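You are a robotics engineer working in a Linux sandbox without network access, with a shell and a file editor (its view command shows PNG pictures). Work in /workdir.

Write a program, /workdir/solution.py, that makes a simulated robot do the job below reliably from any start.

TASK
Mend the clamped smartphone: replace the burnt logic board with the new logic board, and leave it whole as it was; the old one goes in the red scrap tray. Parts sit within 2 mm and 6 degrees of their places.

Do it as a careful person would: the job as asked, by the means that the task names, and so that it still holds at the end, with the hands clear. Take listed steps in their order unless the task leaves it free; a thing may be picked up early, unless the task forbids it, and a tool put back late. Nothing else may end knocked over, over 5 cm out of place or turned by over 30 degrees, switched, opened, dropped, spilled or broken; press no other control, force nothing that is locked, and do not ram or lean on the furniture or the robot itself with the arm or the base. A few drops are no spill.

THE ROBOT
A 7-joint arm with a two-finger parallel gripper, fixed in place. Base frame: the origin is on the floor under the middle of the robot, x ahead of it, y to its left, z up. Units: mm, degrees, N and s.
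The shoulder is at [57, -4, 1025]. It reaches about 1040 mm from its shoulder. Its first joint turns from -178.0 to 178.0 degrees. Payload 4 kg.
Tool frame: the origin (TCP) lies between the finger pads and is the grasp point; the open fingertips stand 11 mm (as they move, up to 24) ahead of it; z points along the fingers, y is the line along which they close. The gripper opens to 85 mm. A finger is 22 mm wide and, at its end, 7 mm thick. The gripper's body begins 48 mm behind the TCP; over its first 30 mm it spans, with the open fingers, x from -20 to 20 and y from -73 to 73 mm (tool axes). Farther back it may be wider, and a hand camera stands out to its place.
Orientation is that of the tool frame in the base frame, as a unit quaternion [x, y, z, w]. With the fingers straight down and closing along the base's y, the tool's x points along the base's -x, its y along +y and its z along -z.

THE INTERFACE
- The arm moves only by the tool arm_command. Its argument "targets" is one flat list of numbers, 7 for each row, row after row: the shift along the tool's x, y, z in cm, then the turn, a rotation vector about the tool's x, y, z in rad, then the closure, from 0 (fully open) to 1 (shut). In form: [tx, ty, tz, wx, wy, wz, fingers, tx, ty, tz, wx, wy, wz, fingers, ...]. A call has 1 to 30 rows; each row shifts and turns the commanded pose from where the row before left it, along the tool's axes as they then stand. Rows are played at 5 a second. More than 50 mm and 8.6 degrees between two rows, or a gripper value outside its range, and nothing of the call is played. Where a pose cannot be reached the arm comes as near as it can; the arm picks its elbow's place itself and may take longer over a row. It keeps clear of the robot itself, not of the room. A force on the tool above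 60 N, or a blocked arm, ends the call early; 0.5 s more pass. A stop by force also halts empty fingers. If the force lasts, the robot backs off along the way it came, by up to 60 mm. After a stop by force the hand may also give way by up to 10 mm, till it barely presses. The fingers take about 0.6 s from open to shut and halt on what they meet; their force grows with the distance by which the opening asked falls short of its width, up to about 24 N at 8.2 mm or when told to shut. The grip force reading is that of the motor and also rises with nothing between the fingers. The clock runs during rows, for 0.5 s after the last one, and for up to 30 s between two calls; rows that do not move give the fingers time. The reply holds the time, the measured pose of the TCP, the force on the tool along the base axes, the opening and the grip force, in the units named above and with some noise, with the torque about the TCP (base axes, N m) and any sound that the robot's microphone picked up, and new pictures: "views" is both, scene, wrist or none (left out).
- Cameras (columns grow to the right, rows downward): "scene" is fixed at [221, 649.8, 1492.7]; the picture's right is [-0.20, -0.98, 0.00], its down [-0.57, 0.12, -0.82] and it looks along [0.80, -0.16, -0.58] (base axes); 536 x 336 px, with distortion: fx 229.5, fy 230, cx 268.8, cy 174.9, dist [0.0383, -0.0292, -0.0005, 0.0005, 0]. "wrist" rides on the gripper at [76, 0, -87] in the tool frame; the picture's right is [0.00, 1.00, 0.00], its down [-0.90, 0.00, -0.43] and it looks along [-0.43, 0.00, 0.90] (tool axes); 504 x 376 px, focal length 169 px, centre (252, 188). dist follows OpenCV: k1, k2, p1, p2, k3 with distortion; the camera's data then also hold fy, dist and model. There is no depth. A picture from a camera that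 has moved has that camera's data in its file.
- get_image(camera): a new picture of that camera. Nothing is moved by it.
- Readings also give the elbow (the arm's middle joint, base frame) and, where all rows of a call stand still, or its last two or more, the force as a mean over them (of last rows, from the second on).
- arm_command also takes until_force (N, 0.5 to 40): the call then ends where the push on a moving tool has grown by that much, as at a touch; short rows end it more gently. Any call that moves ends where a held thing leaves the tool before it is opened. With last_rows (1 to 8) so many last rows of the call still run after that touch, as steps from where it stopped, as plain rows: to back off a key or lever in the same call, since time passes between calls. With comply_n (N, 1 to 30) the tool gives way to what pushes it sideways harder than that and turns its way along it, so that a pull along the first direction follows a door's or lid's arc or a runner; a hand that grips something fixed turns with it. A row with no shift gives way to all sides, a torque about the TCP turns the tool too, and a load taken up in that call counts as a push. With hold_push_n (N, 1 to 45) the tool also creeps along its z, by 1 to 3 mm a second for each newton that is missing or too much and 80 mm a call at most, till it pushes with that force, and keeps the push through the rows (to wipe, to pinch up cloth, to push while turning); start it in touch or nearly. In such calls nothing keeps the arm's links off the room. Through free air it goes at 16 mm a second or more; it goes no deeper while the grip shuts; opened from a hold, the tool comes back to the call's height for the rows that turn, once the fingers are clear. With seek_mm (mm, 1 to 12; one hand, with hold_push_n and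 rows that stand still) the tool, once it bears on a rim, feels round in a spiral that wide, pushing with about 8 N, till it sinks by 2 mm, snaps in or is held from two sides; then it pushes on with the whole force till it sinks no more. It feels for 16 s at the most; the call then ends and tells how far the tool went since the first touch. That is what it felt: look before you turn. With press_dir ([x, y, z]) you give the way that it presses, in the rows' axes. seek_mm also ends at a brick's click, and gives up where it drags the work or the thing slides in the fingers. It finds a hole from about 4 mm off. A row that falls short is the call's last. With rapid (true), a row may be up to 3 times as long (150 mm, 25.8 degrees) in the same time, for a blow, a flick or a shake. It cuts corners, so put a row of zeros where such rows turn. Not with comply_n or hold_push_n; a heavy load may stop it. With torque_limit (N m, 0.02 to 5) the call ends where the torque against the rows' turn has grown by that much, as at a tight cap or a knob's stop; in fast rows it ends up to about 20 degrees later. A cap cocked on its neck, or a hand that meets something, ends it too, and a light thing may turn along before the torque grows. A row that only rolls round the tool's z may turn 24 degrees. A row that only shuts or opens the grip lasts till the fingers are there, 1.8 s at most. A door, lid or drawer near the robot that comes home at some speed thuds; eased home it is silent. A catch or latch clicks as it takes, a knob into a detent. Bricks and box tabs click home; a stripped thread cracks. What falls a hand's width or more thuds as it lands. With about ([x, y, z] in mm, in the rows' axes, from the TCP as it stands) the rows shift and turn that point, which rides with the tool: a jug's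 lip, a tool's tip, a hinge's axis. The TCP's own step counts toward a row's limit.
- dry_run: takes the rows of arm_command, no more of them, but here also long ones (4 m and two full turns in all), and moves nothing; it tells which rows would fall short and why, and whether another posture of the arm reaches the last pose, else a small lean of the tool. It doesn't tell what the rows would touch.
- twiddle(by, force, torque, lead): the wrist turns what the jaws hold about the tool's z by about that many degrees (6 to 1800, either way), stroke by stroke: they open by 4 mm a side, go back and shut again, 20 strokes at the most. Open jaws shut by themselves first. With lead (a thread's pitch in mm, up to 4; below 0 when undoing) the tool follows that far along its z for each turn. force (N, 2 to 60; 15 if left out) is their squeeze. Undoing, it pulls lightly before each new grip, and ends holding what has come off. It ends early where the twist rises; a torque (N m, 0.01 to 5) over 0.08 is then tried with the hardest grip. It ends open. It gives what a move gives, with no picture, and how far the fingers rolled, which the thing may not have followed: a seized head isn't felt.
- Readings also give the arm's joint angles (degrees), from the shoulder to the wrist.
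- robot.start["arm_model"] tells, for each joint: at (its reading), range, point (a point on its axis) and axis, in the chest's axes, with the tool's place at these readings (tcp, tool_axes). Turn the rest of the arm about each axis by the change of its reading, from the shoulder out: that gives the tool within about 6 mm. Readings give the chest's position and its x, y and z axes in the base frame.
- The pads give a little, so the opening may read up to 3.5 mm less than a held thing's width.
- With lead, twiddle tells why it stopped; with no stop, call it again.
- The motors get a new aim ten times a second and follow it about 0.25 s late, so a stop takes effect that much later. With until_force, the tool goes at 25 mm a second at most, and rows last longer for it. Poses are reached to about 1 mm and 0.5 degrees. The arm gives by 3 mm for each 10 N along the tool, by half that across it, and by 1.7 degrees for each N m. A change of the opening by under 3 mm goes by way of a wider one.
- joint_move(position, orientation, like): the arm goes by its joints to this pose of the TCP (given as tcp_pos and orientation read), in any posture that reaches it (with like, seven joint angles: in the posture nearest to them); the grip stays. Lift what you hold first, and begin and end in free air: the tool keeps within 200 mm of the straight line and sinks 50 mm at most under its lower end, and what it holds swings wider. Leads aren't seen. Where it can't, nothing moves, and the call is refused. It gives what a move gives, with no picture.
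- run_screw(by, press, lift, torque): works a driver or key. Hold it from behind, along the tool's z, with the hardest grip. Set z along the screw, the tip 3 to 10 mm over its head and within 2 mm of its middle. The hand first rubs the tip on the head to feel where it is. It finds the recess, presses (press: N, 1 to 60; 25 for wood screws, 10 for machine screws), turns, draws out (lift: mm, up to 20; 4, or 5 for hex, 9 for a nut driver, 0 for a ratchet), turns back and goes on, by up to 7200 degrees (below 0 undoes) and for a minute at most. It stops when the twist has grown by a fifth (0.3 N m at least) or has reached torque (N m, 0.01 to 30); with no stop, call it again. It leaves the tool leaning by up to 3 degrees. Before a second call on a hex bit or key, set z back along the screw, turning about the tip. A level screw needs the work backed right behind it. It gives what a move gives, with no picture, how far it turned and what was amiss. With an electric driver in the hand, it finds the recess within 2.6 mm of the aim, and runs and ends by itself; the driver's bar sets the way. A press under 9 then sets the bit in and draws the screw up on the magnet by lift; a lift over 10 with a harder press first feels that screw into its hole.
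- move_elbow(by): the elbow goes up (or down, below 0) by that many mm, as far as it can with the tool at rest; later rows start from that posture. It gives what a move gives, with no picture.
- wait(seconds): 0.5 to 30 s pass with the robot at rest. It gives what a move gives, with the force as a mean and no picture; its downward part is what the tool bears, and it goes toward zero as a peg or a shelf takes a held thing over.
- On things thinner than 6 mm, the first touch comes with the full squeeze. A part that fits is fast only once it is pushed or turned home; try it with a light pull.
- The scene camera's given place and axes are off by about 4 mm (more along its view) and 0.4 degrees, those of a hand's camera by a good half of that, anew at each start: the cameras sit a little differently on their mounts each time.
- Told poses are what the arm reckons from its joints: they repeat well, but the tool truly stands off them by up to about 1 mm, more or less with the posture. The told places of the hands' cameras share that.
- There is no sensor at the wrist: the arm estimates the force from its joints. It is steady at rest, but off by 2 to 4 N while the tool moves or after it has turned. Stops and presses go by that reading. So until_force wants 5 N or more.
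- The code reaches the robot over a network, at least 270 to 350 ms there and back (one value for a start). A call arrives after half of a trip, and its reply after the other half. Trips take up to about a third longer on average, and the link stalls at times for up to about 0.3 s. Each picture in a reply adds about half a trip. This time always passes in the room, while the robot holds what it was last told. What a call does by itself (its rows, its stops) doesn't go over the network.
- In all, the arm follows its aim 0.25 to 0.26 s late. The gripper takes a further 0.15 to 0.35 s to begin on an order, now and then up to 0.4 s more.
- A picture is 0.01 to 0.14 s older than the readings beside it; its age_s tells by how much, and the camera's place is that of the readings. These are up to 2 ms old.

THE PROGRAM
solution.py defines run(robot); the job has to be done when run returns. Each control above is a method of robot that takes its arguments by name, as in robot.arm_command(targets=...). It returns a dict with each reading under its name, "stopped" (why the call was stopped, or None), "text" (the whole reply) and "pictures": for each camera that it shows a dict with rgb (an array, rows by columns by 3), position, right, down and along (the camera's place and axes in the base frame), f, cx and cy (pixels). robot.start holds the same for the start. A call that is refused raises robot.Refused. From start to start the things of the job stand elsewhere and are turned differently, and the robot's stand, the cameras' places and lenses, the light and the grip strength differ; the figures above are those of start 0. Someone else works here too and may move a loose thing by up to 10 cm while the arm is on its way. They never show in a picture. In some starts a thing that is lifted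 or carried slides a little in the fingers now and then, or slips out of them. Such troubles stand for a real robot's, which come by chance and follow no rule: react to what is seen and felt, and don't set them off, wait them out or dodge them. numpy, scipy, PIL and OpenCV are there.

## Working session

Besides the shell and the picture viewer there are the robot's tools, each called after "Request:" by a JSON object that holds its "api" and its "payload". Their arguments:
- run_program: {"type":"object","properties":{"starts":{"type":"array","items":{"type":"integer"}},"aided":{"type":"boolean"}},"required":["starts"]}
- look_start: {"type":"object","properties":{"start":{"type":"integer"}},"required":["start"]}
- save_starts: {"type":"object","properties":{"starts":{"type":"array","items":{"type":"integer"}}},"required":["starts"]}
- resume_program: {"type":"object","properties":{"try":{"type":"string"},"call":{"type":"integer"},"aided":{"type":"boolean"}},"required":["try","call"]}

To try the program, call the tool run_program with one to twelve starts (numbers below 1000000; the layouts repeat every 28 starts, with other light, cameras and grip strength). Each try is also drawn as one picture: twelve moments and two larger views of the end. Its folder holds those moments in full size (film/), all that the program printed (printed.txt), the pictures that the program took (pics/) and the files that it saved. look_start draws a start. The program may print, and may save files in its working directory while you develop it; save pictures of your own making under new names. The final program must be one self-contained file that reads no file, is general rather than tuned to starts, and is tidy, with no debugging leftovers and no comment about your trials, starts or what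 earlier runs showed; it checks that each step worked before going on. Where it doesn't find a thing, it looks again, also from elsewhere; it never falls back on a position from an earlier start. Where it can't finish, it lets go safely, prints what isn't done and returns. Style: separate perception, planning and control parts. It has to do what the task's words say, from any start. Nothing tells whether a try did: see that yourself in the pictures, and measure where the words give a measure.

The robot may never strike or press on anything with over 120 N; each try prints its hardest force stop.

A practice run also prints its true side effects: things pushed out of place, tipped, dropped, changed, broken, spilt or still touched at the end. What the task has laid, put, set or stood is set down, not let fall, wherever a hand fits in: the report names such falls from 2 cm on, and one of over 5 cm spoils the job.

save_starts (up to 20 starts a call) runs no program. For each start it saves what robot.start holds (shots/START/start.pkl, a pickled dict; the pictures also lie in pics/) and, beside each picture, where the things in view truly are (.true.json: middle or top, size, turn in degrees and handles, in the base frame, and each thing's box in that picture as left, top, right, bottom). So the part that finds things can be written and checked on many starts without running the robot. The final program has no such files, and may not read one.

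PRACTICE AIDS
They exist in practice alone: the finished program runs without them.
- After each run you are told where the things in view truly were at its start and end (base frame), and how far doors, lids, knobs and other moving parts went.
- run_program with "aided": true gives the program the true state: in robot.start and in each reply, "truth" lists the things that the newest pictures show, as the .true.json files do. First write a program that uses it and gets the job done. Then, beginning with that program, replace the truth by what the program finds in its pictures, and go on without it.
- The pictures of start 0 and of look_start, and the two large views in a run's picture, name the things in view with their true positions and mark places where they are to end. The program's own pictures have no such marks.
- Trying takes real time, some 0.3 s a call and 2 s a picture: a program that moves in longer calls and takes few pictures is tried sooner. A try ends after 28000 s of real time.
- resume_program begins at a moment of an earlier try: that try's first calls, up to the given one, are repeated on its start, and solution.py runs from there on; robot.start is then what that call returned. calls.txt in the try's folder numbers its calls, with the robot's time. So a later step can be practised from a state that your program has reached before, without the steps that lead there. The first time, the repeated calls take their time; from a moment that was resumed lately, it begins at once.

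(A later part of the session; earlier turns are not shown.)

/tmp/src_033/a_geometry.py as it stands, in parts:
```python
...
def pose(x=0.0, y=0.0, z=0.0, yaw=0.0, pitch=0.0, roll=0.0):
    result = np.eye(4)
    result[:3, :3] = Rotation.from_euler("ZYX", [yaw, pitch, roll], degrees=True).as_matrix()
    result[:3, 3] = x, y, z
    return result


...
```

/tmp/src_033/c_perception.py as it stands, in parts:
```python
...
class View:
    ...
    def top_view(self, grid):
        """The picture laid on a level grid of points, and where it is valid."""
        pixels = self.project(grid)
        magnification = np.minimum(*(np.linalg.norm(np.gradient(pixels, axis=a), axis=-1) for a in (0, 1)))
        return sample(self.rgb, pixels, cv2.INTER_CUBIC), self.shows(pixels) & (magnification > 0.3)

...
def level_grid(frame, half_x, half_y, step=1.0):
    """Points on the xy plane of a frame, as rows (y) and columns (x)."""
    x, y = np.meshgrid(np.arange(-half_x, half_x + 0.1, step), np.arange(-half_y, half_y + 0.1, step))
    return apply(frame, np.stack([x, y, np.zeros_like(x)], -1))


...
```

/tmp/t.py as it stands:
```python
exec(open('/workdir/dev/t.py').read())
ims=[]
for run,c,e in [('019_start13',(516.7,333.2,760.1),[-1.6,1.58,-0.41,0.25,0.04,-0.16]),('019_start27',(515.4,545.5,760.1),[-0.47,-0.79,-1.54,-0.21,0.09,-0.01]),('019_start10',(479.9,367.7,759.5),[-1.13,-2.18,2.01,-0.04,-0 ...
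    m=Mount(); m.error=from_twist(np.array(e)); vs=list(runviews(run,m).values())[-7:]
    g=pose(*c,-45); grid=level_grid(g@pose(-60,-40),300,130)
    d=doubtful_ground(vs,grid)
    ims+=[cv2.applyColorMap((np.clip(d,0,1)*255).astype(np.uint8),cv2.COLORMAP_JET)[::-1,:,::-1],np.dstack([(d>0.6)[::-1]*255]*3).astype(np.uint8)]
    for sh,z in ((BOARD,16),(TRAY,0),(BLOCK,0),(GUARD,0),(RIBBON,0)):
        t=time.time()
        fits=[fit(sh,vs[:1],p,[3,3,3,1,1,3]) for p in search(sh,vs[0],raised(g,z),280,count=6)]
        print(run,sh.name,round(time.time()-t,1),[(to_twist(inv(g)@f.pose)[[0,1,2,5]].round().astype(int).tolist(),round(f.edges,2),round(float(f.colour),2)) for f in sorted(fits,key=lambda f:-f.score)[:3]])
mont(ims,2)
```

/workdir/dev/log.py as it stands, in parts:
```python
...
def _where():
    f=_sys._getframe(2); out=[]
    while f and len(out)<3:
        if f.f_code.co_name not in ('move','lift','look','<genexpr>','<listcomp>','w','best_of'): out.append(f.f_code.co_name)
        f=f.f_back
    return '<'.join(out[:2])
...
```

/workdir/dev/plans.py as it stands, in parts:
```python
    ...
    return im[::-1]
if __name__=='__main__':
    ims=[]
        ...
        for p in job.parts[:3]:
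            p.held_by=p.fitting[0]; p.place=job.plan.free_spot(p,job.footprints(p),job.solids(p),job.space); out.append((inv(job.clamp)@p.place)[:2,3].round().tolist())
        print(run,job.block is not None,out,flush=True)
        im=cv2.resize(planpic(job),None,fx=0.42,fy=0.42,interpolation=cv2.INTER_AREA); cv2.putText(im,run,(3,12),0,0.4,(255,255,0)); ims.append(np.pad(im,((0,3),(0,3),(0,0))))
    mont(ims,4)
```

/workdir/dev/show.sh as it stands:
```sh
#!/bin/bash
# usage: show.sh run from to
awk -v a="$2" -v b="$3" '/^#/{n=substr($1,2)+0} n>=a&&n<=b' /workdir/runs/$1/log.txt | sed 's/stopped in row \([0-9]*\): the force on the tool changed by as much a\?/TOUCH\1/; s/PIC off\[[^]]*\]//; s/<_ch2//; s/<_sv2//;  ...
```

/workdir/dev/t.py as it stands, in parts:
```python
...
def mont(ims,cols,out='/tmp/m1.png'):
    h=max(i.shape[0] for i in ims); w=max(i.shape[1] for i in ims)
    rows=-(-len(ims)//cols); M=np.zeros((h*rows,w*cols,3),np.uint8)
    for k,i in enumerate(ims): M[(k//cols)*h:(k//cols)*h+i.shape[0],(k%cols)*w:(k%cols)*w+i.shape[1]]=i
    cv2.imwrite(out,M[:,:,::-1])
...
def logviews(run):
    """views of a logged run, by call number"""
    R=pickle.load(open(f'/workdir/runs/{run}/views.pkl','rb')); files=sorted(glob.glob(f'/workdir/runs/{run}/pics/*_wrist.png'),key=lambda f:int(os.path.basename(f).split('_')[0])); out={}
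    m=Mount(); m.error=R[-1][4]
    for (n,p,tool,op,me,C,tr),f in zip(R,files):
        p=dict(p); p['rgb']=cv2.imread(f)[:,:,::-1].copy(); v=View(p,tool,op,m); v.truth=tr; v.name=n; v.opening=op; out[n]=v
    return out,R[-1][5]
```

Request:
{"api": "run_program", "payload": {"starts": [18,19,20,21,23,24,25,26,27,12,15], "aided": true}}

```text
start 18: the program ran to its end; ended at 88 s after 32 calls; force stops 0; side effects: none; picture: runs/033_start18/film.png
truly, at the start (base frame, mm): new logic board middle [346.0, 555.0, 779.0], turned -25.0 degrees; back shell middle [481.0, 438.0, 784.0], turned -45.0 degrees; red scrap tray top [592.0, 306.0, 764.0], turned -45.0 degrees; small block rest middle [346.0, 555.0, 768.0], turned -25.0 degrees
truly, at the end (base frame, mm): new logic board middle [346.0, 555.0, 779.0], turned -25.0 degrees; back shell middle [481.0, 438.0, 784.0], turned -45.0 degrees; red scrap tray top [592.0, 306.0, 764.0], turned -45.0 degrees; ribbed rest middle [564.0, 493.0, 768.0], turned -45.0 degrees; red scrap tray middle [592.0, 306.0, 769.0], turned -45.0 degrees; small block rest middle [346.0, 555.0, 768.0], turned -25.0 degrees; data cable USB plug middle [520.0, 617.0, 764.0], turned -45.0 degrees; soldering iron cord middle [594.0, 596.0, 765.0]; soldering iron middle [761.0, 527.0, 785.0], turned 45.0 degrees; soldering station middle [582.0, 707.0, 783.0], turned -45.0 degrees; sim tray middle [507.0, 713.0, 761.0], turned -124.0 degrees; iron rest middle [753.0, 520.0, 776.0], turned -45.0 degrees; soldering tile middle [856.0, 417.0, 761.0], turned -45.0 degrees; data cable middle [323.0, 809.0, 762.0]; glass dish middle [813.0, 672.0, 776.0], turned -45.0 degrees
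stopped: there is no free spot on the bench for the back shell
not done: take the back shell off; take the board guard off; take the ribbon connector off; put the burnt logic board in the scrap tray; fit the new logic board; fit the ribbon connector; fit the board guard; fit the back shell

start 19: the program ran to its end; ended at 525 s after 284 calls; force stops 0; side effects: none; picture: runs/033_start19/film.png
truly, at the start (base frame, mm): new logic board middle [414.0, 579.0, 779.0], turned -38.0 degrees; back shell middle [481.0, 438.0, 784.0], turned -45.0 degrees; red scrap tray top [592.0, 306.0, 764.0], turned -45.0 degrees; red scrap tray middle [592.0, 306.0, 769.0], turned -45.0 degrees; ribbed rest middle [564.0, 493.0, 768.0], turned -45.0 degrees; small block rest middle [414.0, 579.0, 768.0], turned -38.0 degrees
truly, at the end (base frame, mm): back shell middle [481.0, 438.0, 784.0], turned -45.0 degrees; burnt logic board middle [580.0, 313.0, 767.0], turned -47.0 degrees; red scrap tray top [592.0, 306.0, 764.0], turned -45.0 degrees; ribbed rest middle [564.0, 493.0, 768.0], turned -45.0 degrees; small block rest middle [414.0, 579.0, 768.0], turned -38.0 degrees; red scrap tray middle [592.0, 306.0, 769.0], turned -45.0 degrees; data cable USB plug middle [520.0, 617.0, 764.0], turned -45.0 degrees; soldering iron cord middle [594.0, 596.0, 765.0]; soldering iron middle [761.0, 527.0, 785.0], turned 45.0 degrees; soldering station middle [582.0, 707.0, 783.0], turned -45.0 degrees; sim tray middle [507.0, 713.0, 761.0], turned -124.0 degrees; iron rest middle [753.0, 520.0, 776.0], turned -45.0 degrees; soldering station dial middle [542.0, 743.0, 780.0], turned to 0.0 degrees (shut 0.0, open 140.0); stencil pouch middle [537.0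, 763.0, 761.0], turned -134.0 degrees; gasket card middle [479.0, 780.0, 769.0], turned -132.0 degrees; connector strip middle [454.0, 779.0, 766.0], turned -42.0 degrees
truly, parts that move: soldering station dial turns from 0 (shut) to 140 (open) degrees: 0 at the start, 0 to 0 on the way, 0 at the end
done: take the back shell off
done: take the board guard off
done: take the ribbon connector off
done: put the burnt logic board in the scrap tray
done: fit the new logic board
done: fit the ribbon connector
done: fit the board guard
back shell: it slipped out of the fingers
back shell: it slipped out of the fingers
done: fit the back shell

start 20: the program ran to its end; ended at 371 s after 203 calls; force stops 0; side effects: none; picture: runs/033_start20/film.png
truly, at the start (base frame, mm): new logic board middle [445.0, 573.0, 779.0], turned -12.0 degrees; back shell middle [516.0, 403.0, 784.0], turned -45.0 degrees; red scrap tray top [627.0, 271.0, 764.0], turned -45.0 degrees
truly, at the end (base frame, mm): back shell middle [516.0, 403.0, 784.0], turned -45.0 degrees; burnt logic board middle [617.0, 277.0, 767.0], turned -46.0 degrees; red scrap tray top [628.0, 271.0, 764.0], turned -45.0 degrees; ribbed rest middle [599.0, 458.0, 768.0], turned -45.0 degrees; red scrap tray middle [628.0, 271.0, 769.0], turned -45.0 degrees; data cable USB plug middle [555.0, 582.0, 764.0], turned -45.0 degrees; small block rest middle [445.0, 573.0, 768.0], turned -12.0 degrees; soldering iron cord middle [629.0, 561.0, 765.0]; soldering iron middle [796.0, 492.0, 785.0], turned 45.0 degrees; soldering station middle [617.0, 672.0, 783.0], turned -45.0 degrees; sim tray middle [542.0, 678.0, 761.0], turned -124.0 degrees; iron rest middle [788.0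, 485.0, 776.0], turned -45.0 degrees; soldering station dial middle [578.0, 708.0, 780.0], turned to 0.0 degrees (shut 0.0, open 140.0); stencil pouch middle [572.0, 728.0, 761.0], turned -134.0 degrees; gasket card middle [514.0, 745.0, 769.0], turned -132.0 degrees; connector strip middle [490.0, 744.0, 766.0], turned -42.0 degrees
truly, parts that move: soldering station dial turns from 0 (shut) to 140 (open) degrees: 0 at the start, 0 to 0 on the way, 0 at the end
done: take the back shell off
done: take the board guard off
done: take the ribbon connector off
done: put the burnt logic board in the scrap tray
done: fit the new logic board
done: fit the ribbon connector
done: fit the board guard
done: fit the back shell

start 21: the program ran to its end; ended at 375 s after 199 calls; force stops 0; side effects: none; picture: runs/033_start21/film.png
truly, at the start (base frame, mm): new logic board middle [364.0, 660.0, 779.0], turned -38.0 degrees; back shell middle [445.0, 474.0, 784.0], turned -45.0 degrees; red scrap tray top [556.0, 342.0, 764.0], turned -45.0 degrees; board change leaflet middle [791.0, 157.0, 893.0], turned -45.0 degrees; red scrap tray middle [556.0, 342.0, 769.0], turned -45.0 degrees
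truly, at the end (base frame, mm): back shell middle [445.0, 474.0, 784.0], turned -45.0 degrees; burnt logic board middle [544.0, 348.0, 767.0], turned -46.0 degrees; red scrap tray top [556.0, 342.0, 764.0], turned -45.0 degrees; ribbed rest middle [528.0, 528.0, 768.0], turned -45.0 degrees; red scrap tray middle [556.0, 342.0, 769.0], turned -45.0 degrees; data cable USB plug middle [484.0, 653.0, 764.0], turned -45.0 degrees; soldering iron cord middle [558.0, 632.0, 765.0]; small block rest middle [364.0, 660.0, 768.0], turned -38.0 degrees; soldering iron middle [725.0, 563.0, 785.0], turned 45.0 degrees; soldering station middle [546.0, 742.0, 783.0], turned -45.0 degrees; sim tray middle [472.0, 749.0, 761.0], turned -124.0 degrees; iron rest middle [717.0, 555.0, 776.0], turned -45.0 degrees; soldering station dial middle [507.0, 778.0, 780.0], turned to 0.0 degrees (shut 0.0, open 140.0); stencil pouch middle [501.0, 799.0, 761.0], turned -134.0 degrees; gasket card middle [443.0, 815.0, 769.0], turned -132.0 degrees; connector strip middle [419.0, 814.0, 766.0], turned -42.0 degrees
truly, parts that move: soldering station dial turns from 0 (shut) to 140 (open) degrees: 0 at the start, 0 to 0 on the way, 0 at the end
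done: take the back shell off
done: take the board guard off
done: take the ribbon connector off
done: put the burnt logic board in the scrap tray
done: fit the new logic board
done: fit the ribbon connector
done: fit the board guard
done: fit the back shell

start 23: the program ran to its end; ended at 386 s after 210 calls; force stops 0; side effects: none; picture: runs/033_start23/film.png
truly, at the start (base frame, mm): new logic board middle [427.0, 546.0, 779.0], turned -38.0 degrees; back shell middle [516.0, 403.0, 784.0], turned -45.0 degrees; red scrap tray top [627.0, 271.0, 764.0], turned -45.0 degrees; small block rest middle [427.0, 546.0, 768.0], turned -38.0 degrees; ribbed rest middle [599.0, 458.0, 768.0], turned -45.0 degrees; red scrap tray middle [627.0, 271.0, 769.0], turned -45.0 degrees
truly, at the end (base frame, mm): back shell middle [516.0, 403.0, 784.0], turned -45.0 degrees; burnt logic board middle [617.0, 277.0, 767.0], turned -45.0 degrees; red scrap tray top [627.0, 271.0, 764.0], turned -45.0 degrees; ribbed rest middle [599.0, 458.0, 768.0], turned -45.0 degrees; small block rest middle [427.0, 546.0, 768.0], turned -38.0 degrees; red scrap tray middle [627.0, 271.0, 769.0], turned -45.0 degrees; data cable USB plug middle [555.0, 582.0, 764.0], turned -45.0 degrees; soldering iron cord middle [629.0, 561.0, 765.0]; soldering iron middle [796.0, 492.0, 785.0], turned 45.0 degrees; soldering station middle [617.0, 672.0, 783.0], turned -45.0 degrees; sim tray middle [542.0, 678.0, 761.0], turned -124.0 degrees; iron rest middle [788.0, 485.0, 776.0], turned -45.0 degrees; stencil pouch middle [572.0, 728.0, 761.0], turned -134.0 degrees; blue repair board middle [865.0, 403.0, 765.0], turned -36.0 degrees; parts tray middle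 [519.0, 777.0, 770.0], turned -132.0 degrees; soldering tile middle [891.0, 382.0, 761.0], turned -45.0 degrees
truly, parts that move: soldering station dial turns from 0 (shut) to 140 (open) degrees: 0 at the start, 0 to 0 on the way, 0 at the end
done: take the back shell off
done: take the board guard off
done: take the ribbon connector off
done: put the burnt logic board in the scrap tray
done: fit the new logic board
done: fit the ribbon connector
done: fit the board guard
done: fit the back shell

start 24: the program ran to its end; ended at 437 s after 231 calls; force stops 0; side effects: none; picture: runs/033_start24/film.png
truly, at the start (base frame, mm): new logic board middle [407.0, 625.0, 779.0], turned -69.0 degrees; back shell middle [516.0, 474.0, 784.0], turned -45.0 degrees; red scrap tray top [627.0, 342.0, 764.0], turned -45.0 degrees; board change leaflet middle [854.0, 178.0, 893.0], turned -46.0 degrees; red scrap tray middle [627.0, 342.0, 769.0], turned -45.0 degrees
truly, at the end (base frame, mm): back shell middle [516.0, 474.0, 784.0], turned -45.0 degrees; burnt logic board middle [616.0, 348.0, 767.0], turned -46.0 degrees; red scrap tray top [627.0, 342.0, 764.0], turned -45.0 degrees; ribbed rest middle [599.0, 528.0, 768.0], turned -45.0 degrees; red scrap tray middle [627.0, 342.0, 769.0], turned -45.0 degrees; data cable USB plug middle [555.0, 653.0, 764.0], turned -45.0 degrees; small block rest middle [407.0, 625.0, 768.0], turned -69.0 degrees; soldering iron cord middle [629.0, 632.0, 765.0]; soldering iron middle [796.0, 563.0, 785.0], turned 45.0 degrees; soldering station middle [617.0, 742.0, 783.0], turned -45.0 degrees; sim tray middle [542.0, 749.0, 761.0], turned -124.0 degrees; iron rest middle [788.0,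 555.0, 776.0], turned -45.0 degrees; stencil pouch middle [572.0, 799.0, 761.0], turned -134.0 degrees; parts tray middle [519.0, 848.0, 770.0], turned -132.0 degrees; soldering tile middle [891.0, 453.0, 761.0], turned -45.0 degrees; data cable middle [358.0, 844.0, 762.0]
done: take the back shell off
board guard: it slipped out of the fingers
done: take the board guard off
done: take the ribbon connector off
done: put the burnt logic board in the scrap tray
done: fit the new logic board
done: fit the ribbon connector
done: fit the board guard
done: fit the back shell

start 25: the program ran to its end; ended at 645 s after 351 calls; force stops 0; side effects: none; picture: runs/033_start25/film.png
truly, at the start (base frame, mm): new logic board middle [373.0, 581.0, 779.0], turned -66.0 degrees; back shell middle [516.0, 474.0, 784.0], turned -45.0 degrees; red scrap tray top [627.0, 342.0, 764.0], turned -45.0 degrees; red scrap tray middle [627.0, 342.0, 769.0], turned -45.0 degrees
truly, at the end (base frame, mm): new logic board middle [544.0, 447.0, 782.0], turned -45.0 degrees; ribbon connector middle [508.0, 482.0, 784.0], turned -45.0 degrees; board guard middle [496.0, 386.0, 762.0], turned -45.0 degrees; back shell middle [423.0, 449.0, 764.0], turned -45.0 degrees; burnt logic board middle [617.0, 348.0, 767.0], turned -46.0 degrees; red scrap tray top [628.0, 342.0, 764.0], turned -45.0 degrees; red scrap tray middle [628.0, 342.0, 769.0], turned -45.0 degrees; ribbed rest middle [599.0, 528.0, 768.0], turned -45.0 degrees; small block rest middle [373.0, 581.0, 768.0], turned -66.0 degrees; data cable USB plug middle [555.0, 653.0, 764.0], turned -45.0 degrees; soldering iron cord middle [629.0, 632.0, 765.0]; soldering iron middle [796.0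, 563.0, 785.0], turned 45.0 degrees; iron rest middle [788.0, 555.0, 776.0], turned -45.0 degrees; soldering station middle [617.0, 742.0, 783.0], turned -45.0 degrees; blue repair board middle [865.0, 473.0, 765.0], turned -36.0 degrees; soldering tile middle [891.0, 453.0, 761.0], turned -45.0 degrees
truly, parts that move: top pedestal drawer slides from 0 (shut) to 455 (open) mm: 0 at the start, 0 to 0 on the way, 0 at the end
done: take the back shell off
done: take the board guard off
done: take the ribbon connector off
done: put the burnt logic board in the scrap tray
done: fit the new logic board
done: fit the ribbon connector
board guard: the fingers did not come down on the ground beside it
board guard: the fingers did not come down on the ground beside it
board guard: the fingers did not come down on the ground beside it
board guard: the fingers did not come down on the ground beside it
board guard: the fingers did not come down on the ground beside it
board guard: the fingers did not come down on the ground beside it
board guard: the fingers did not come down on the ground beside it
board guard: the fingers did not come down on the ground beside it
board guard: the fingers did not come down on the ground beside it
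board guard: the fingers did not come down on the ground beside it
board guard: the fingers did not come down on the ground beside it
stopped: the board guard could not be handled
not done: fit the board guard; fit the back shell

start 26: the program ran to its end; ended at 372 s after 199 calls; force stops 0; side effects: none; picture: runs/033_start26/film.png
truly, at the start (base frame, mm): new logic board middle [343.0, 581.0, 779.0], turned -23.0 degrees; back shell middle [445.0, 403.0, 784.0], turned -45.0 degrees; red scrap tray top [556.0, 271.0, 764.0], turned -45.0 degrees; red scrap tray middle [556.0, 271.0, 769.0], turned -45.0 degrees; board change leaflet middle [787.0, 91.0, 893.0], turned -44.0 degrees
truly, at the end (base frame, mm): back shell middle [445.0, 403.0, 784.0], turned -45.0 degrees; burnt logic board middle [545.0, 275.0, 767.0], turned -46.0 degrees; red scrap tray top [557.0, 271.0, 764.0], turned -45.0 degrees; ribbed rest middle [528.0, 457.0, 768.0], turned -45.0 degrees; red scrap tray middle [557.0, 271.0, 769.0], turned -45.0 degrees; data cable USB plug middle [485.0, 582.0, 764.0], turned -45.0 degrees; soldering iron cord middle [558.0, 561.0, 765.0]; small block rest middle [343.0, 581.0, 768.0], turned -23.0 degrees; soldering iron middle [725.0, 492.0, 785.0], turned 45.0 degrees; soldering station middle [546.0, 671.0, 783.0], turned -45.0 degrees; sim tray middle [472.0, 678.0, 761.0], turned -124.0 degrees; iron rest middle [718.0, 484.0, 776.0], turned -45.0 degrees; stencil pouch middle [501.0, 728.0, 761.0], turned -134.0 degrees; parts tray middle [449.0, 777.0, 770.0], turned -132.0 degrees; soldering tile middle [820.0, 382.0, 761.0], turned -45.0 degrees; glass dish middle [778.0, 636.0, 776.0], turned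 -45.0 degrees
truly, parts that move: soldering station dial turns from 0 (shut) to 140 (open) degrees: 0 at the start, 0 to 0 on the way, 0 at the end
done: take the back shell off
done: take the board guard off
done: take the ribbon connector off
done: put the burnt logic board in the scrap tray
done: fit the new logic board
done: fit the ribbon connector
done: fit the board guard
done: fit the back shell

start 27: the program ran to its end; ended at 601 s after 338 calls; force stops 0; side effects: none; picture: runs/033_start27/film.png
truly, at the start (base frame, mm): new logic board middle [358.0, 651.0, 779.0], turned -41.0 degrees; back shell middle [516.0, 545.0, 784.0], turned -45.0 degrees; red scrap tray top [627.0, 412.0, 764.0], turned -45.0 degrees
truly, at the end (base frame, mm): back shell middle [516.0, 545.0, 784.0], turned -45.0 degrees; burnt logic board middle [614.0, 411.0, 767.0], turned -24.0 degrees; red scrap tray top [627.0, 412.0, 764.0], turned -45.0 degrees; ribbed rest middle [599.0, 599.0, 768.0], turned -45.0 degrees; red scrap tray middle [627.0, 412.0, 769.0], turned -45.0 degrees; small block rest middle [358.0, 651.0, 768.0], turned -41.0 degrees; data cable USB plug middle [555.0, 723.0, 764.0], turned -45.0 degrees; soldering iron cord middle [629.0, 702.0, 765.0]; soldering iron middle [796.0, 634.0, 785.0], turned 45.0 degrees; soldering station middle [617.0, 813.0, 783.0], turned -45.0 degrees; sim tray middle [542.0, 820.0, 761.0], turned -124.0 degrees; iron rest middle [788.0, 626.0, 776.0], turned -45.0 degrees; stencil pouch middle [572.0, 869.0, 761.0], turned -134.0 degrees; blue repair board middle [865.0, 544.0, 765.0], turned -36.0 degrees; soldering tile middle [891.0, 524.0, 761.0], turned -45.0 degrees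; parts tray middle [519.0, 919.0, 770.0], turned -132.0 degrees
truly, parts that move: top pedestal drawer slides from 0 (shut) to 455 (open) mm: 0 at the start, 0 to 0 on the way, 0 at the end
done: take the back shell off
done: take the board guard off
done: take the ribbon connector off
burnt logic board: it slipped out of the fingers
done: put the burnt logic board in the scrap tray
done: fit the new logic board
done: fit the ribbon connector
done: fit the board guard
back shell: the fingers did not come down on the ground beside it
back shell: the fingers did not come down on the ground beside it
back shell: the fingers did not come down on the ground beside it
back shell: the fingers did not come down on the ground beside it
back shell: the fingers did not come down on the ground beside it
back shell: the fingers did not come down on the ground beside it
done: fit the back shell

start 12: the program ran to its end; ended at 373 s after 201 calls; force stops 0; side effects: none; picture: runs/033_start12/film.png
truly, at the start (base frame, mm): new logic board middle [392.0, 615.0, 779.0], turned -50.0 degrees; back shell middle [516.0, 474.0, 784.0], turned -45.0 degrees; red scrap tray top [627.0, 342.0, 764.0], turned -45.0 degrees; small block rest middle [392.0, 615.0, 768.0], turned -50.0 degrees
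truly, at the end (base frame, mm): back shell middle [516.0, 474.0, 784.0], turned -45.0 degrees; burnt logic board middle [616.0, 347.0, 767.0], turned -45.0 degrees; red scrap tray top [627.0, 342.0, 764.0], turned -45.0 degrees; ribbed rest middle [599.0, 528.0, 768.0], turned -45.0 degrees; red scrap tray middle [627.0, 342.0, 769.0], turned -45.0 degrees; data cable USB plug middle [555.0, 653.0, 764.0], turned -45.0 degrees; small block rest middle [392.0, 615.0, 768.0], turned -50.0 degrees; soldering iron cord middle [629.0, 631.0, 765.0]; soldering iron middle [796.0, 563.0, 785.0], turned 45.0 degrees; soldering station middle [617.0, 742.0, 783.0], turned -45.0 degrees; sim tray middle [543.0, 749.0, 761.0], turned -124.0 degrees; iron rest middle [788.0, 555.0, 776.0], turned -45.0 degrees; soldering station dial middle [578.0, 778.0, 780.0], turned to 0.0 degrees (shut 0.0, open 140.0); stencil pouch middle [572.0, 799.0, 761.0], turned -134.0 degrees; blue repair board middle [865.0, 473.0, 765.0], turned -36.0 degrees; soldering tile middle [891.0, 453.0, 761.0], turned -45.0 degrees
truly, parts that move: soldering station dial turns from 0 (shut) to 140 (open) degrees: 0 at the start, 0 to 0 on the way, 0 at the end
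done: take the back shell off
done: take the board guard off
done: take the ribbon connector off
done: put the burnt logic board in the scrap tray
done: fit the new logic board
done: fit the ribbon connector
done: fit the board guard
done: fit the back shell

start 15: the program ran to its end; ended at 461 s after 227 calls; force stops 0; side effects: none; picture: runs/033_start15/film.png
truly, at the start (base frame, mm): new logic board middle [435.0, 646.0, 779.0], turned -14.0 degrees; back shell middle [516.0, 474.0, 784.0], turned -45.0 degrees; red scrap tray top [627.0, 342.0, 764.0], turned -45.0 degrees
truly, at the end (base frame, mm): back shell middle [516.0, 474.0, 784.0], turned -45.0 degrees; burnt logic board middle [614.0, 349.0, 767.0], turned -45.0 degrees; red scrap tray top [627.0, 342.0, 764.0], turned -45.0 degrees; ribbed rest middle [599.0, 528.0, 768.0], turned -45.0 degrees; red scrap tray middle [627.0, 342.0, 769.0], turned -45.0 degrees; data cable USB plug middle [555.0, 653.0, 764.0], turned -45.0 degrees; small block rest middle [435.0, 646.0, 768.0], turned -14.0 degrees; soldering iron cord middle [629.0, 632.0, 765.0]; soldering iron middle [796.0, 563.0, 785.0], turned 45.0 degrees; soldering station middle [617.0, 742.0, 783.0], turned -45.0 degrees; sim tray middle [542.0, 749.0, 761.0], turned -124.0 degrees; iron rest middle [788.0, 555.0, 776.0], turned -45.0 degrees; soldering station dial middle [577.0, 778.0, 780.0], turned to 0.0 degrees (shut 0.0, open 140.0); stencil pouch middle [572.0, 799.0, 761.0], turned -134.0 degrees; gasket card middle [514.0, 815.0, 769.0], turned -132.0 degrees; connector strip middle [490.0, 814.0, 766.0], turned -42.0 degrees
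truly, parts that move: soldering station dial turns from 0 (shut) to 140 (open) degrees: 0 at the start, 0 to 0 on the way, 0 at the end
done: take the back shell off
done: take the board guard off
done: take the ribbon connector off
done: put the burnt logic board in the scrap tray
done: fit the new logic board
done: fit the ribbon connector
done: fit the board guard
done: fit the back shell
```

```bash
cd /workdir; python3 dev/sum.py 033 | sed 's/the fingers did not come down on the ground beside it/NOGROUND/g; s/it slipped out of the fingers/SLIP/g' | cut -c1-420; grep -n "" runs/033_start25/log.txt | grep "done: fit the ribbon" ; W=170 dev/show.sh 033_start25 150 185 | grep -v home_in | tail -32
```

```text
033_start12 t373.2 shell @-243,-78 | guard @-64,-84 | conne @57,-66 | tray #92:H[-0.4,0.2,-1.5,0.2,3.3,0.1] @164,-19 | board @37,0 | conne @34,1 | guard @44,0 | shell @-1,-1 
033_start15 t460.8 shell @-176,-44 | guard @-62,-85 | conne @65,-65 | tray @160,-18 | board @-303,31 @38,1 | conne @33,0 | guard @42,1 | shell @0,0 
033_start18 t87.7  #26!stopped: there is no free spot on the bench for the back shell #26!not done: take the back shell off; take the board guard off; take 
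033_start19 t524.9 shell @-181,-50 | guard @-62,-84 | conne @60,-66 | tray @162,-19 | board #123:H[0.4,-0.1,0.5,0.1,-3.4,-0.2] @42,1 | conne @34,-1 | guard @43,1 | shell #199!back shell: SLIP @-179,-51 #236!back shell: SLIP @-180,-51 @0,0 
033_start20 t370.7 shell @-180,-41 | guard @-62,-84 | conne @59,-65 | tray @163,-18 | board @42,0 | conne @34,0 | guard @44,0 | shell @0,0 
033_start21 t374.8 shell #32:H[-1.0,0.1,-3.2,0.7,0.3,-0.0] @-179,-30 | guard @-64,-84 | conne @60,-65 | tray @161,-19 | board @38,0 | conne @34,0 | guard @43,0 | shell @0,0 
033_start23 t386.3 shell @-181,-65 | guard @-59,-84 | conne @65,-65 | tray @163,-18 | board @41,0 | conne @34,0 | guard @42,0 | shell @0,0 
033_start24 t436.4 shell @-264,-70 | guard #50!board guard: SLIP @-72,-92 | conne @53,-66 | tray @164,-19 | board @38,0 | conne @32,0 | guard @43,0 | shell @0,0 
033_start25 t644.4 shell @-45,-84 | guard @52,-79 | conne @167,-92 | tray @164,-19 | board @41,0 | conne @33,-1 #159!board guard: NOGROUND #167!board guard: NOGROUND @48,-85 #198!board guard: NOGROUND #203!board guard: NOGROUND @48,-87 #234!board guard: NOGROUND #242!board guard: NOGROUND @48,-84 #273!board guard: NOGROUND @48,-85 #302!board guard: NOGROUND #309!board guard: NOGROUND @48,-85 #340!board guard: NOGROUN
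033_start26 t372.2 shell @-178,-71 | guard @-62,-84 | conne @59,-65 | tray @162,-19 | board @43,1 | conne @34,0 | guard @43,0 | shell @0,0 
033_start27 t600.8 shell @0,-84 | guard @-95,-85 | conne @168,-97 | tray #97!burnt logic board: SLIP | board @36,0 | conne @33,-1 | guard @43,0 | shell #231!back shell: NOGROUND #236!back shell: NOGROUND @7,-84 #266!back shell: NOGROUND #274!back shell: NOGROUND #282!back shell: NOGROUND @-7,-85 #311!back shell: NOGROUND @1,0 
240:*** done: fit the ribbon connector
 fit guard sight<transfer n1 [48 -78.1 0 0 0 0 ] d[0.3 -0.3 0 0 0 -0.7] e0.97 c0.97 s1.00
#158 t303.8 feel_down<reach_for tip[51.3 -77.9] low3.0 y-180 p-6.1 w57.9 F[0 0 -1] TOUCH7 
#159 t305.4 feel_down<reach_for tip[51.2 -77.5] low3.0 y-180 p-6.1 w58.5 F[-2 -2 4] 
*** board guard: the fingers did not come down on the ground beside it
#160 t307.1 rise<recover tip[51.7 -78 ] low52.7 y180 p-6.1 w57.9 F[0 -1 0] 
 grip board guard [48 -78.1 0 0 0 0 ] (-4, 0.4, -6, 0.0) overlap -0.4
#161 t308.9 swing<sight tip[52.1 -79.5] low21.7 y180 p-5.8 w57.9 F[0 -1 0] 
 fit guard sight<transfer n1 [47.5 -78.2 0 0 0 0.2] d[-0.5 -0.1 0 0 0 0.2] e0.95 c0.96 s1.00
#166 t316.2 feel_down<reach_for tip[51.8 -77.6] low3.1 y-180 p-5.8 w57.9 F[1 0 0] TOUCH8 
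#167 t317.9 feel_down<reach_for tip[51.9 -77.8] low3.3 y-179 p-5.7 w58.5 F[-1 0 4] 
*** board guard: the fingers did not come down on the ground beside it
#168 t319.5 rise<recover tip[52.3 -78.1] low51.6 y-179 p-5.8 w57.9 F[0 1 0] 
 grip board guard [47.5 -78.2 0 0 0 0.2] (0, -0.5, -12, -90) overlap 0.5
#169 t323.2 swing<sight tip[47.5 -86.7] low45.9 y90 p-12.4 w45.3 F[2 3 0] J[38 58 -8 55 8 80 -1] r3 b80
#170 t324.6 swing<sight tip[47.5 -86.3] low20.2 y90 p-12.6 w45.3 F[1 3 0] J[38 60 -8 56 8 77 -1] r4 b77 
 fit guard sight<transfer n1 [47.8 -78.4 0 0 0 0.6] d[0.3 -0.2 0 0 0 0.3] e0.90 c0.94 s1.00
#175 t332.0 feel_down<reach_for tip[47.8 -85.5] low1.1 y90 p-11.7 w45.3 F[-2 -1 1] TOUCH9 J[38 60 -8 58 8 74 0] r4 b74
#176 t333.6 feel_down<reach_for tip[47.8 -85.1] low1.0 y91 p-11.8 w45.3 F[-3 -1 6] J[38 60 -8 58 8 74 0] r4 b74
#177 t335.1 ease<reach_for tip[47.9 -85.7] low2.3 y91 p-11.9 w45.3 F[-2 0 0] J[38 60 -8 58 8 74 -1] r4 b74
#178 t337.1 set_opening<pick tip[47.9 -86.1] low1.0 y91 p-11.9 w36.3 F[-2 0 0] J[39 60 -8 58 8 74 -1] r4 b74 
 fit guard pick<transfer n1 [47.8 -77.8 1 0 0 0.4] d[0 0.6 0 0 0 -0.2] e0.89 c0.94 s0.89
#179 t339.4 pick<transfer tip[47.7 -85.9] low10.3 y91 p-11.9 w36.3 F[1 0 0] J[38 60 -8 57 8 75 -1] r4 b75
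#180 t340.8 rise<pick tip[47.7 -85.6] low34.2 y91 p-11.9 w36.3 F[0 0 -1] J[38 58 -8 56 8 78 0] r4 b78
#181 t342.1 swing<carry tip[47.8 -85.8] low33.8 y91 p-11.9 w36.3 F[0 1 -1] J[38 58 -8 56 8 78 0] r4 b78 TRUE[0.3 -1 0 ] -0 tilt0/0
 fit guard follow<check_hold n1 [47.7 -77.4 33.8 0 0 0.4] d[0 0 0 0 0 0] e0.95 c0.94 s1.00
 in hand vs nominal [0 0.5 -0.5 -0.1 0.2 -0.2]
#182 t343.7 swing<carry tip[47.7 -85.7] low33.8 y91 p-11.9 w36.3 F[0 0 -1] J[38 58 -8 56 8 78 0] r4 b78 TRUE[0.3 -1 0 ] -0 tilt0/0
 fit guard follow<check_hold n1 [47.6 -77.4 33.8 0 0 0.4] d[0 0 0 0 0 0] e0.96 c0.94 s1.00
 in hand vs nominal [0 0.5 -0.5 -0.1 0.2 -0.2]
#183 t347.2 feel_down<lower_onto tip[48.3 -86.1] low5.7 y91 p-11.9 w36.3 F[0 -2 0] J[38 60 -8 58 8 75 -1] r4 b74
#184 t350.0 feel_down<lower_onto tip[48.3 -85.7] low0.9 y91 p-11.9 w36.3 F[0 2 0] TOUCH10 J[38 60 -8 58 8 74 -1] r4 b74
#185 t351.6 feel_down<lower_onto tip[48.2 -85.6] low0.8 y91 p-12.0 w36.3 F[-1 0 5] J[39 60 -8 58 8 74 -1] r4 b74
```

```bash
cd /workdir && python3 dev/plans.py 033_start18 033_start25 033_start27 033_start19
```

```text
Traceback (most recent call last):
  File "/workdir/dev/plans.py", line 29, in <module>
    mont(ims,4)
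    ~~~~^^^^^^^
  File "<string>", line 27, in mont
ValueError: max() iterable argument is empty
```

```bash
cd /workdir && sed -i "s/not in ('move','lift','look',/not in ('move','lift','look','swing',/" dev/log.py && sed -i 's/swing<look_from/look_from<survey/' /dev/null; for d in runs/033_*; do python3 - $d <<'E'
import sys,re
f=sys.argv[1]+'/log.txt'; out=[]; sv=True
for l in open(f):
    if 'touch_shell' in l: sv=False
    out.append(l.replace('swing<look_from','look_from<survey' if sv else 'look_from<look_for').replace('swing<let_go','let_go<park').replace('swing<install','install<transfer') if 'PIC' in l else l)
open(f,'w').writelines(out)
E
done; W=150 dev/show.sh 033_start27 226 325 | grep "feel_down<reach\|grip\|sight<" | cut -c1-130 | head -50; cat > /tmp/a.py <<'E'
exec(open('dev/t.py').read())
V,C=logviews('033_start25'); ims=[]
L=[n for n in V if n<13][-8:]
for n in (L[0],L[3],L[7],170):
    g=level_grid(C@pose(40,-30,3),70,35,0.22)
    im=V[n].top_view(g)[0][::-1].copy()
    for y in (-38.5,-42,-46): cv2.line(im,(0,int((5-y)/0.22)),(30,int((5-y)/0.22)),(255,255,0)); cv2.line(im,(330,int((5-y)/0.22)),(350,int((5-y)/0.22)),(255,255,0))
    ims.append(im)
mont(ims,2)
E
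python3 /tmp/a.py
```

```text
#230 t413.2 feel_down<reach_for tip[0.5 -83.2] low3.9 y180 p0.1 w68.0 F[0 -2 0] TOUCH9 
#231 t414.8 feel_down<reach_for tip[0.5 -82.3] low3.5 y180 p0.1 w68.4 F[-1 -4 4] 
 grip back shell [0.5 -82.8 0 0 0 -0.1] (0, 1.5, 0, 0.0) overlap -0.8
 fit shell sight<transfer n1 [0.3 -83 0 0 0 -0.1] d[-0.2 -0.2 0 0 0 0 ] e0.98 c1.00 s1.00
#235 t422.2 feel_down<reach_for tip[0.4 -82.7] low4.0 y180 p0.1 w68.0 F[1 -1 1] TOUCH9 
#236 t423.8 feel_down<reach_for tip[0.1 -81.8] low3.9 y180 p0.2 w68.4 F[-1 -2 6] 
 grip back shell [0.3 -83 0 0 0 -0.1] (0, 0.0, -12, 0) overlap 0.0
 fit shell sight<transfer n1 [0.4 -83.1 0 0 0 -0.1] d[0.2 0 0 0 0 0 ] e0.99 c1.00 s1.00
#243 t434.7 feel_down<reach_for tip[8 -83.2] low2.0 y180 p-12.0 w64.7 F[-1 0 3] TOUCH10 
#244 t436.3 feel_down<reach_for tip[7.6 -83.5] low0.4 y180 p-12.0 w64.7 F[-1 -1 4] 
#245 t437.9 feel_down<reach_for tip[7.6 -82.9] low-0.3 y180 p-11.9 w65.3 F[-1 1 4] TOUCH4 
#246 t439.6 feel_down<reach_for tip[7.6 -82.7] low-0.6 y180 p-11.9 w65.3 F[0 -2 6] 
 grip back shell [0.2 -83.2 0 0 0 -0.4] (0, 1.5, 0, 0.0) overlap -1.1
 fit shell sight<transfer n1 [0 -83.2 0 0 0 -0.5] d[-0.2 -0.1 0 0 0 0 ] e0.99 c1.00 s1.00
#265 t472.6 feel_down<reach_for tip[0.6 -82.9] low4.0 y179 p-0.3 w68.0 F[1 1 -2] TOUCH11 
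#266 t474.2 feel_down<reach_for tip[0.4 -82.2] low3.5 y179 p-0.3 w68.0 F[1 -2 4] 
 grip back shell [0 -83.2 0 0 0 -0.5] (0, 1.5, 0, 0.0) overlap -1.1
 fit shell sight<transfer n1 [0.2 -83.1 0 0 0 -0.6] d[0.2 0.1 0 0 0 -0.1] e0.98 c1.00 s1.00
#273 t484.9 feel_down<reach_for tip[-0.2 -82.6] low3.9 y179 p0.1 w68.0 F[-1 1 0] TOUCH10 
#274 t486.6 feel_down<reach_for tip[-0.2 -82.7] low3.8 y179 p-0.0 w68.0 F[1 0 4] 
 grip back shell [0.2 -83.1 0 0 0 -0.6] (0, 0.0, -12, 0) overlap 0.0
 fit shell sight<transfer n1 [-0.1 -83.1 0 0 0 -0.5] d[-0.2 0 0 0 0 0.1] e0.99 c1.00 s1.00
#281 t497.2 feel_down<reach_for tip[7.5 -82.4] low3.1 y180 p-11.8 w64.7 F[1 1 3] TOUCH10 
#282 t498.9 feel_down<reach_for tip[7.1 -82.6] low3.2 y179 p-11.9 w65.3 F[1 1 7] 
 grip back shell [-0.1 -83.1 0 0 0 -0.5] (0, 0.0, -12, 180) overlap 0.0
 fit shell sight<transfer n1 [-0.6 -84.1 0 0 0 -0.4] d[-0.6 -1.1 0 0 0 0.1] e0.85 c1.00 s1.00
#290 t516.0 feel_down<reach_for tip[-8.2 -83.8] low0.0 y-0 p-12.0 w64.7 F[-1 -2 2] TOUCH12 J[47 58 5 64 -19 60 -80] r-97 b58
#291 t517.6 feel_down<reach_for tip[-8.2 -83.6] low-0.2 y-1 p-12.0 w65.3 F[0 -1 4] J[47 58 5 64 -19 59 -80] r-97 b57
 grip back shell [0.5 -84.4 0 0 0 0.2] (0, 1.5, 0, 0.0) overlap -1.5
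 fit shell sight<transfer n1 [0.8 -83.8 0 0 0 0 ] d[0.3 0.6 0 0 0 -0.2] e1.00 c1.00 s1.00
#310 t555.6 feel_down<reach_for tip[0.2 -83 ] low3.7 y180 p0.0 w68.0 F[1 0 0] TOUCH11 
#311 t557.2 feel_down<reach_for tip[0.3 -82.3] low3.7 y180 p-0.1 w68.0 F[0 0 3] 
 grip back shell [0.8 -83.8 0 0 0 0 ] (0, 1.5, 0, 0.0) overlap -1.5
 fit shell sight<transfer n1 [0.8 -83.9 0 0 0 0 ] d[0 -0.1 0 0 0 0 ] e0.99 c1.00 s1.00
#318 t567.7 feel_down<reach_for tip[1.1 -84.8] low2.4 y180 p0.2 w68.0 F[0 1 4] TOUCH9 
#319 t569.3 feel_down<reach_for tip[0.2 -84.1] low1.1 y180 p0.2 w68.0 F[-2 -2 4] sed: couldn't edit /dev/null: not a regular file
```

View /tmp/m1.png

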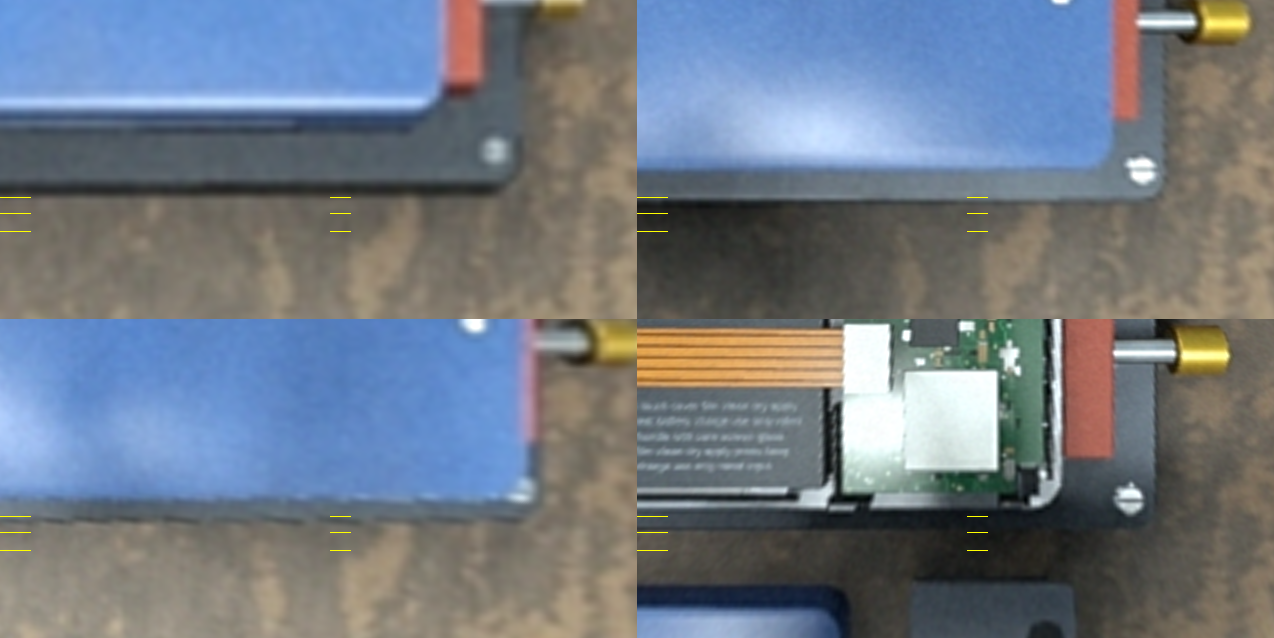

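```bash
cd /workdir && sed -i 's/            p.held_by=p.fitting\[0\]; p.place=job.plan.free_spot(p,job.footprints(p),job.solids(p),job.space); out.append((inv(job.clamp)@p.place)\[:2,3\].round().tolist())/            p.held_by=p.fitting[0]\n            try: p.place=job.plan.free_spot(p,job.footprints(p),job.solids(p),job.space); out.append((inv(job.clamp)@p.place)[:2,3].round().astype(int).tolist())\n            except GiveUp: out.append(None)/; s/fx=0.42,fy=0.42/fx=SC,fy=SC/; s/mont(ims,4)/mont(ims,int(1300\/761\/SC))/; s/^if __name__/SC=float(os.environ.get("SC",0.42))\nif __name__/' dev/plans.py; SC=0.8 python3 dev/plans.py 033_start18 033_start25 033_start27 033_start19 033_start24 033_start12
```

```text
033_start18 True [None, [-63, -84], [18, -66]]
033_start25 True [[-45, -84], [51, -81], [126, -93]]
033_start27 True [[0, -84], [-99, -84], [123, -96]]
033_start19 True [[-180, -51], [-66, -84], [15, -66]]
033_start24 True [[-264, -69], [-72, -84], [9, -66]]
033_start12 True [[-243, -78], [-69, -84], [12, -66]]
```

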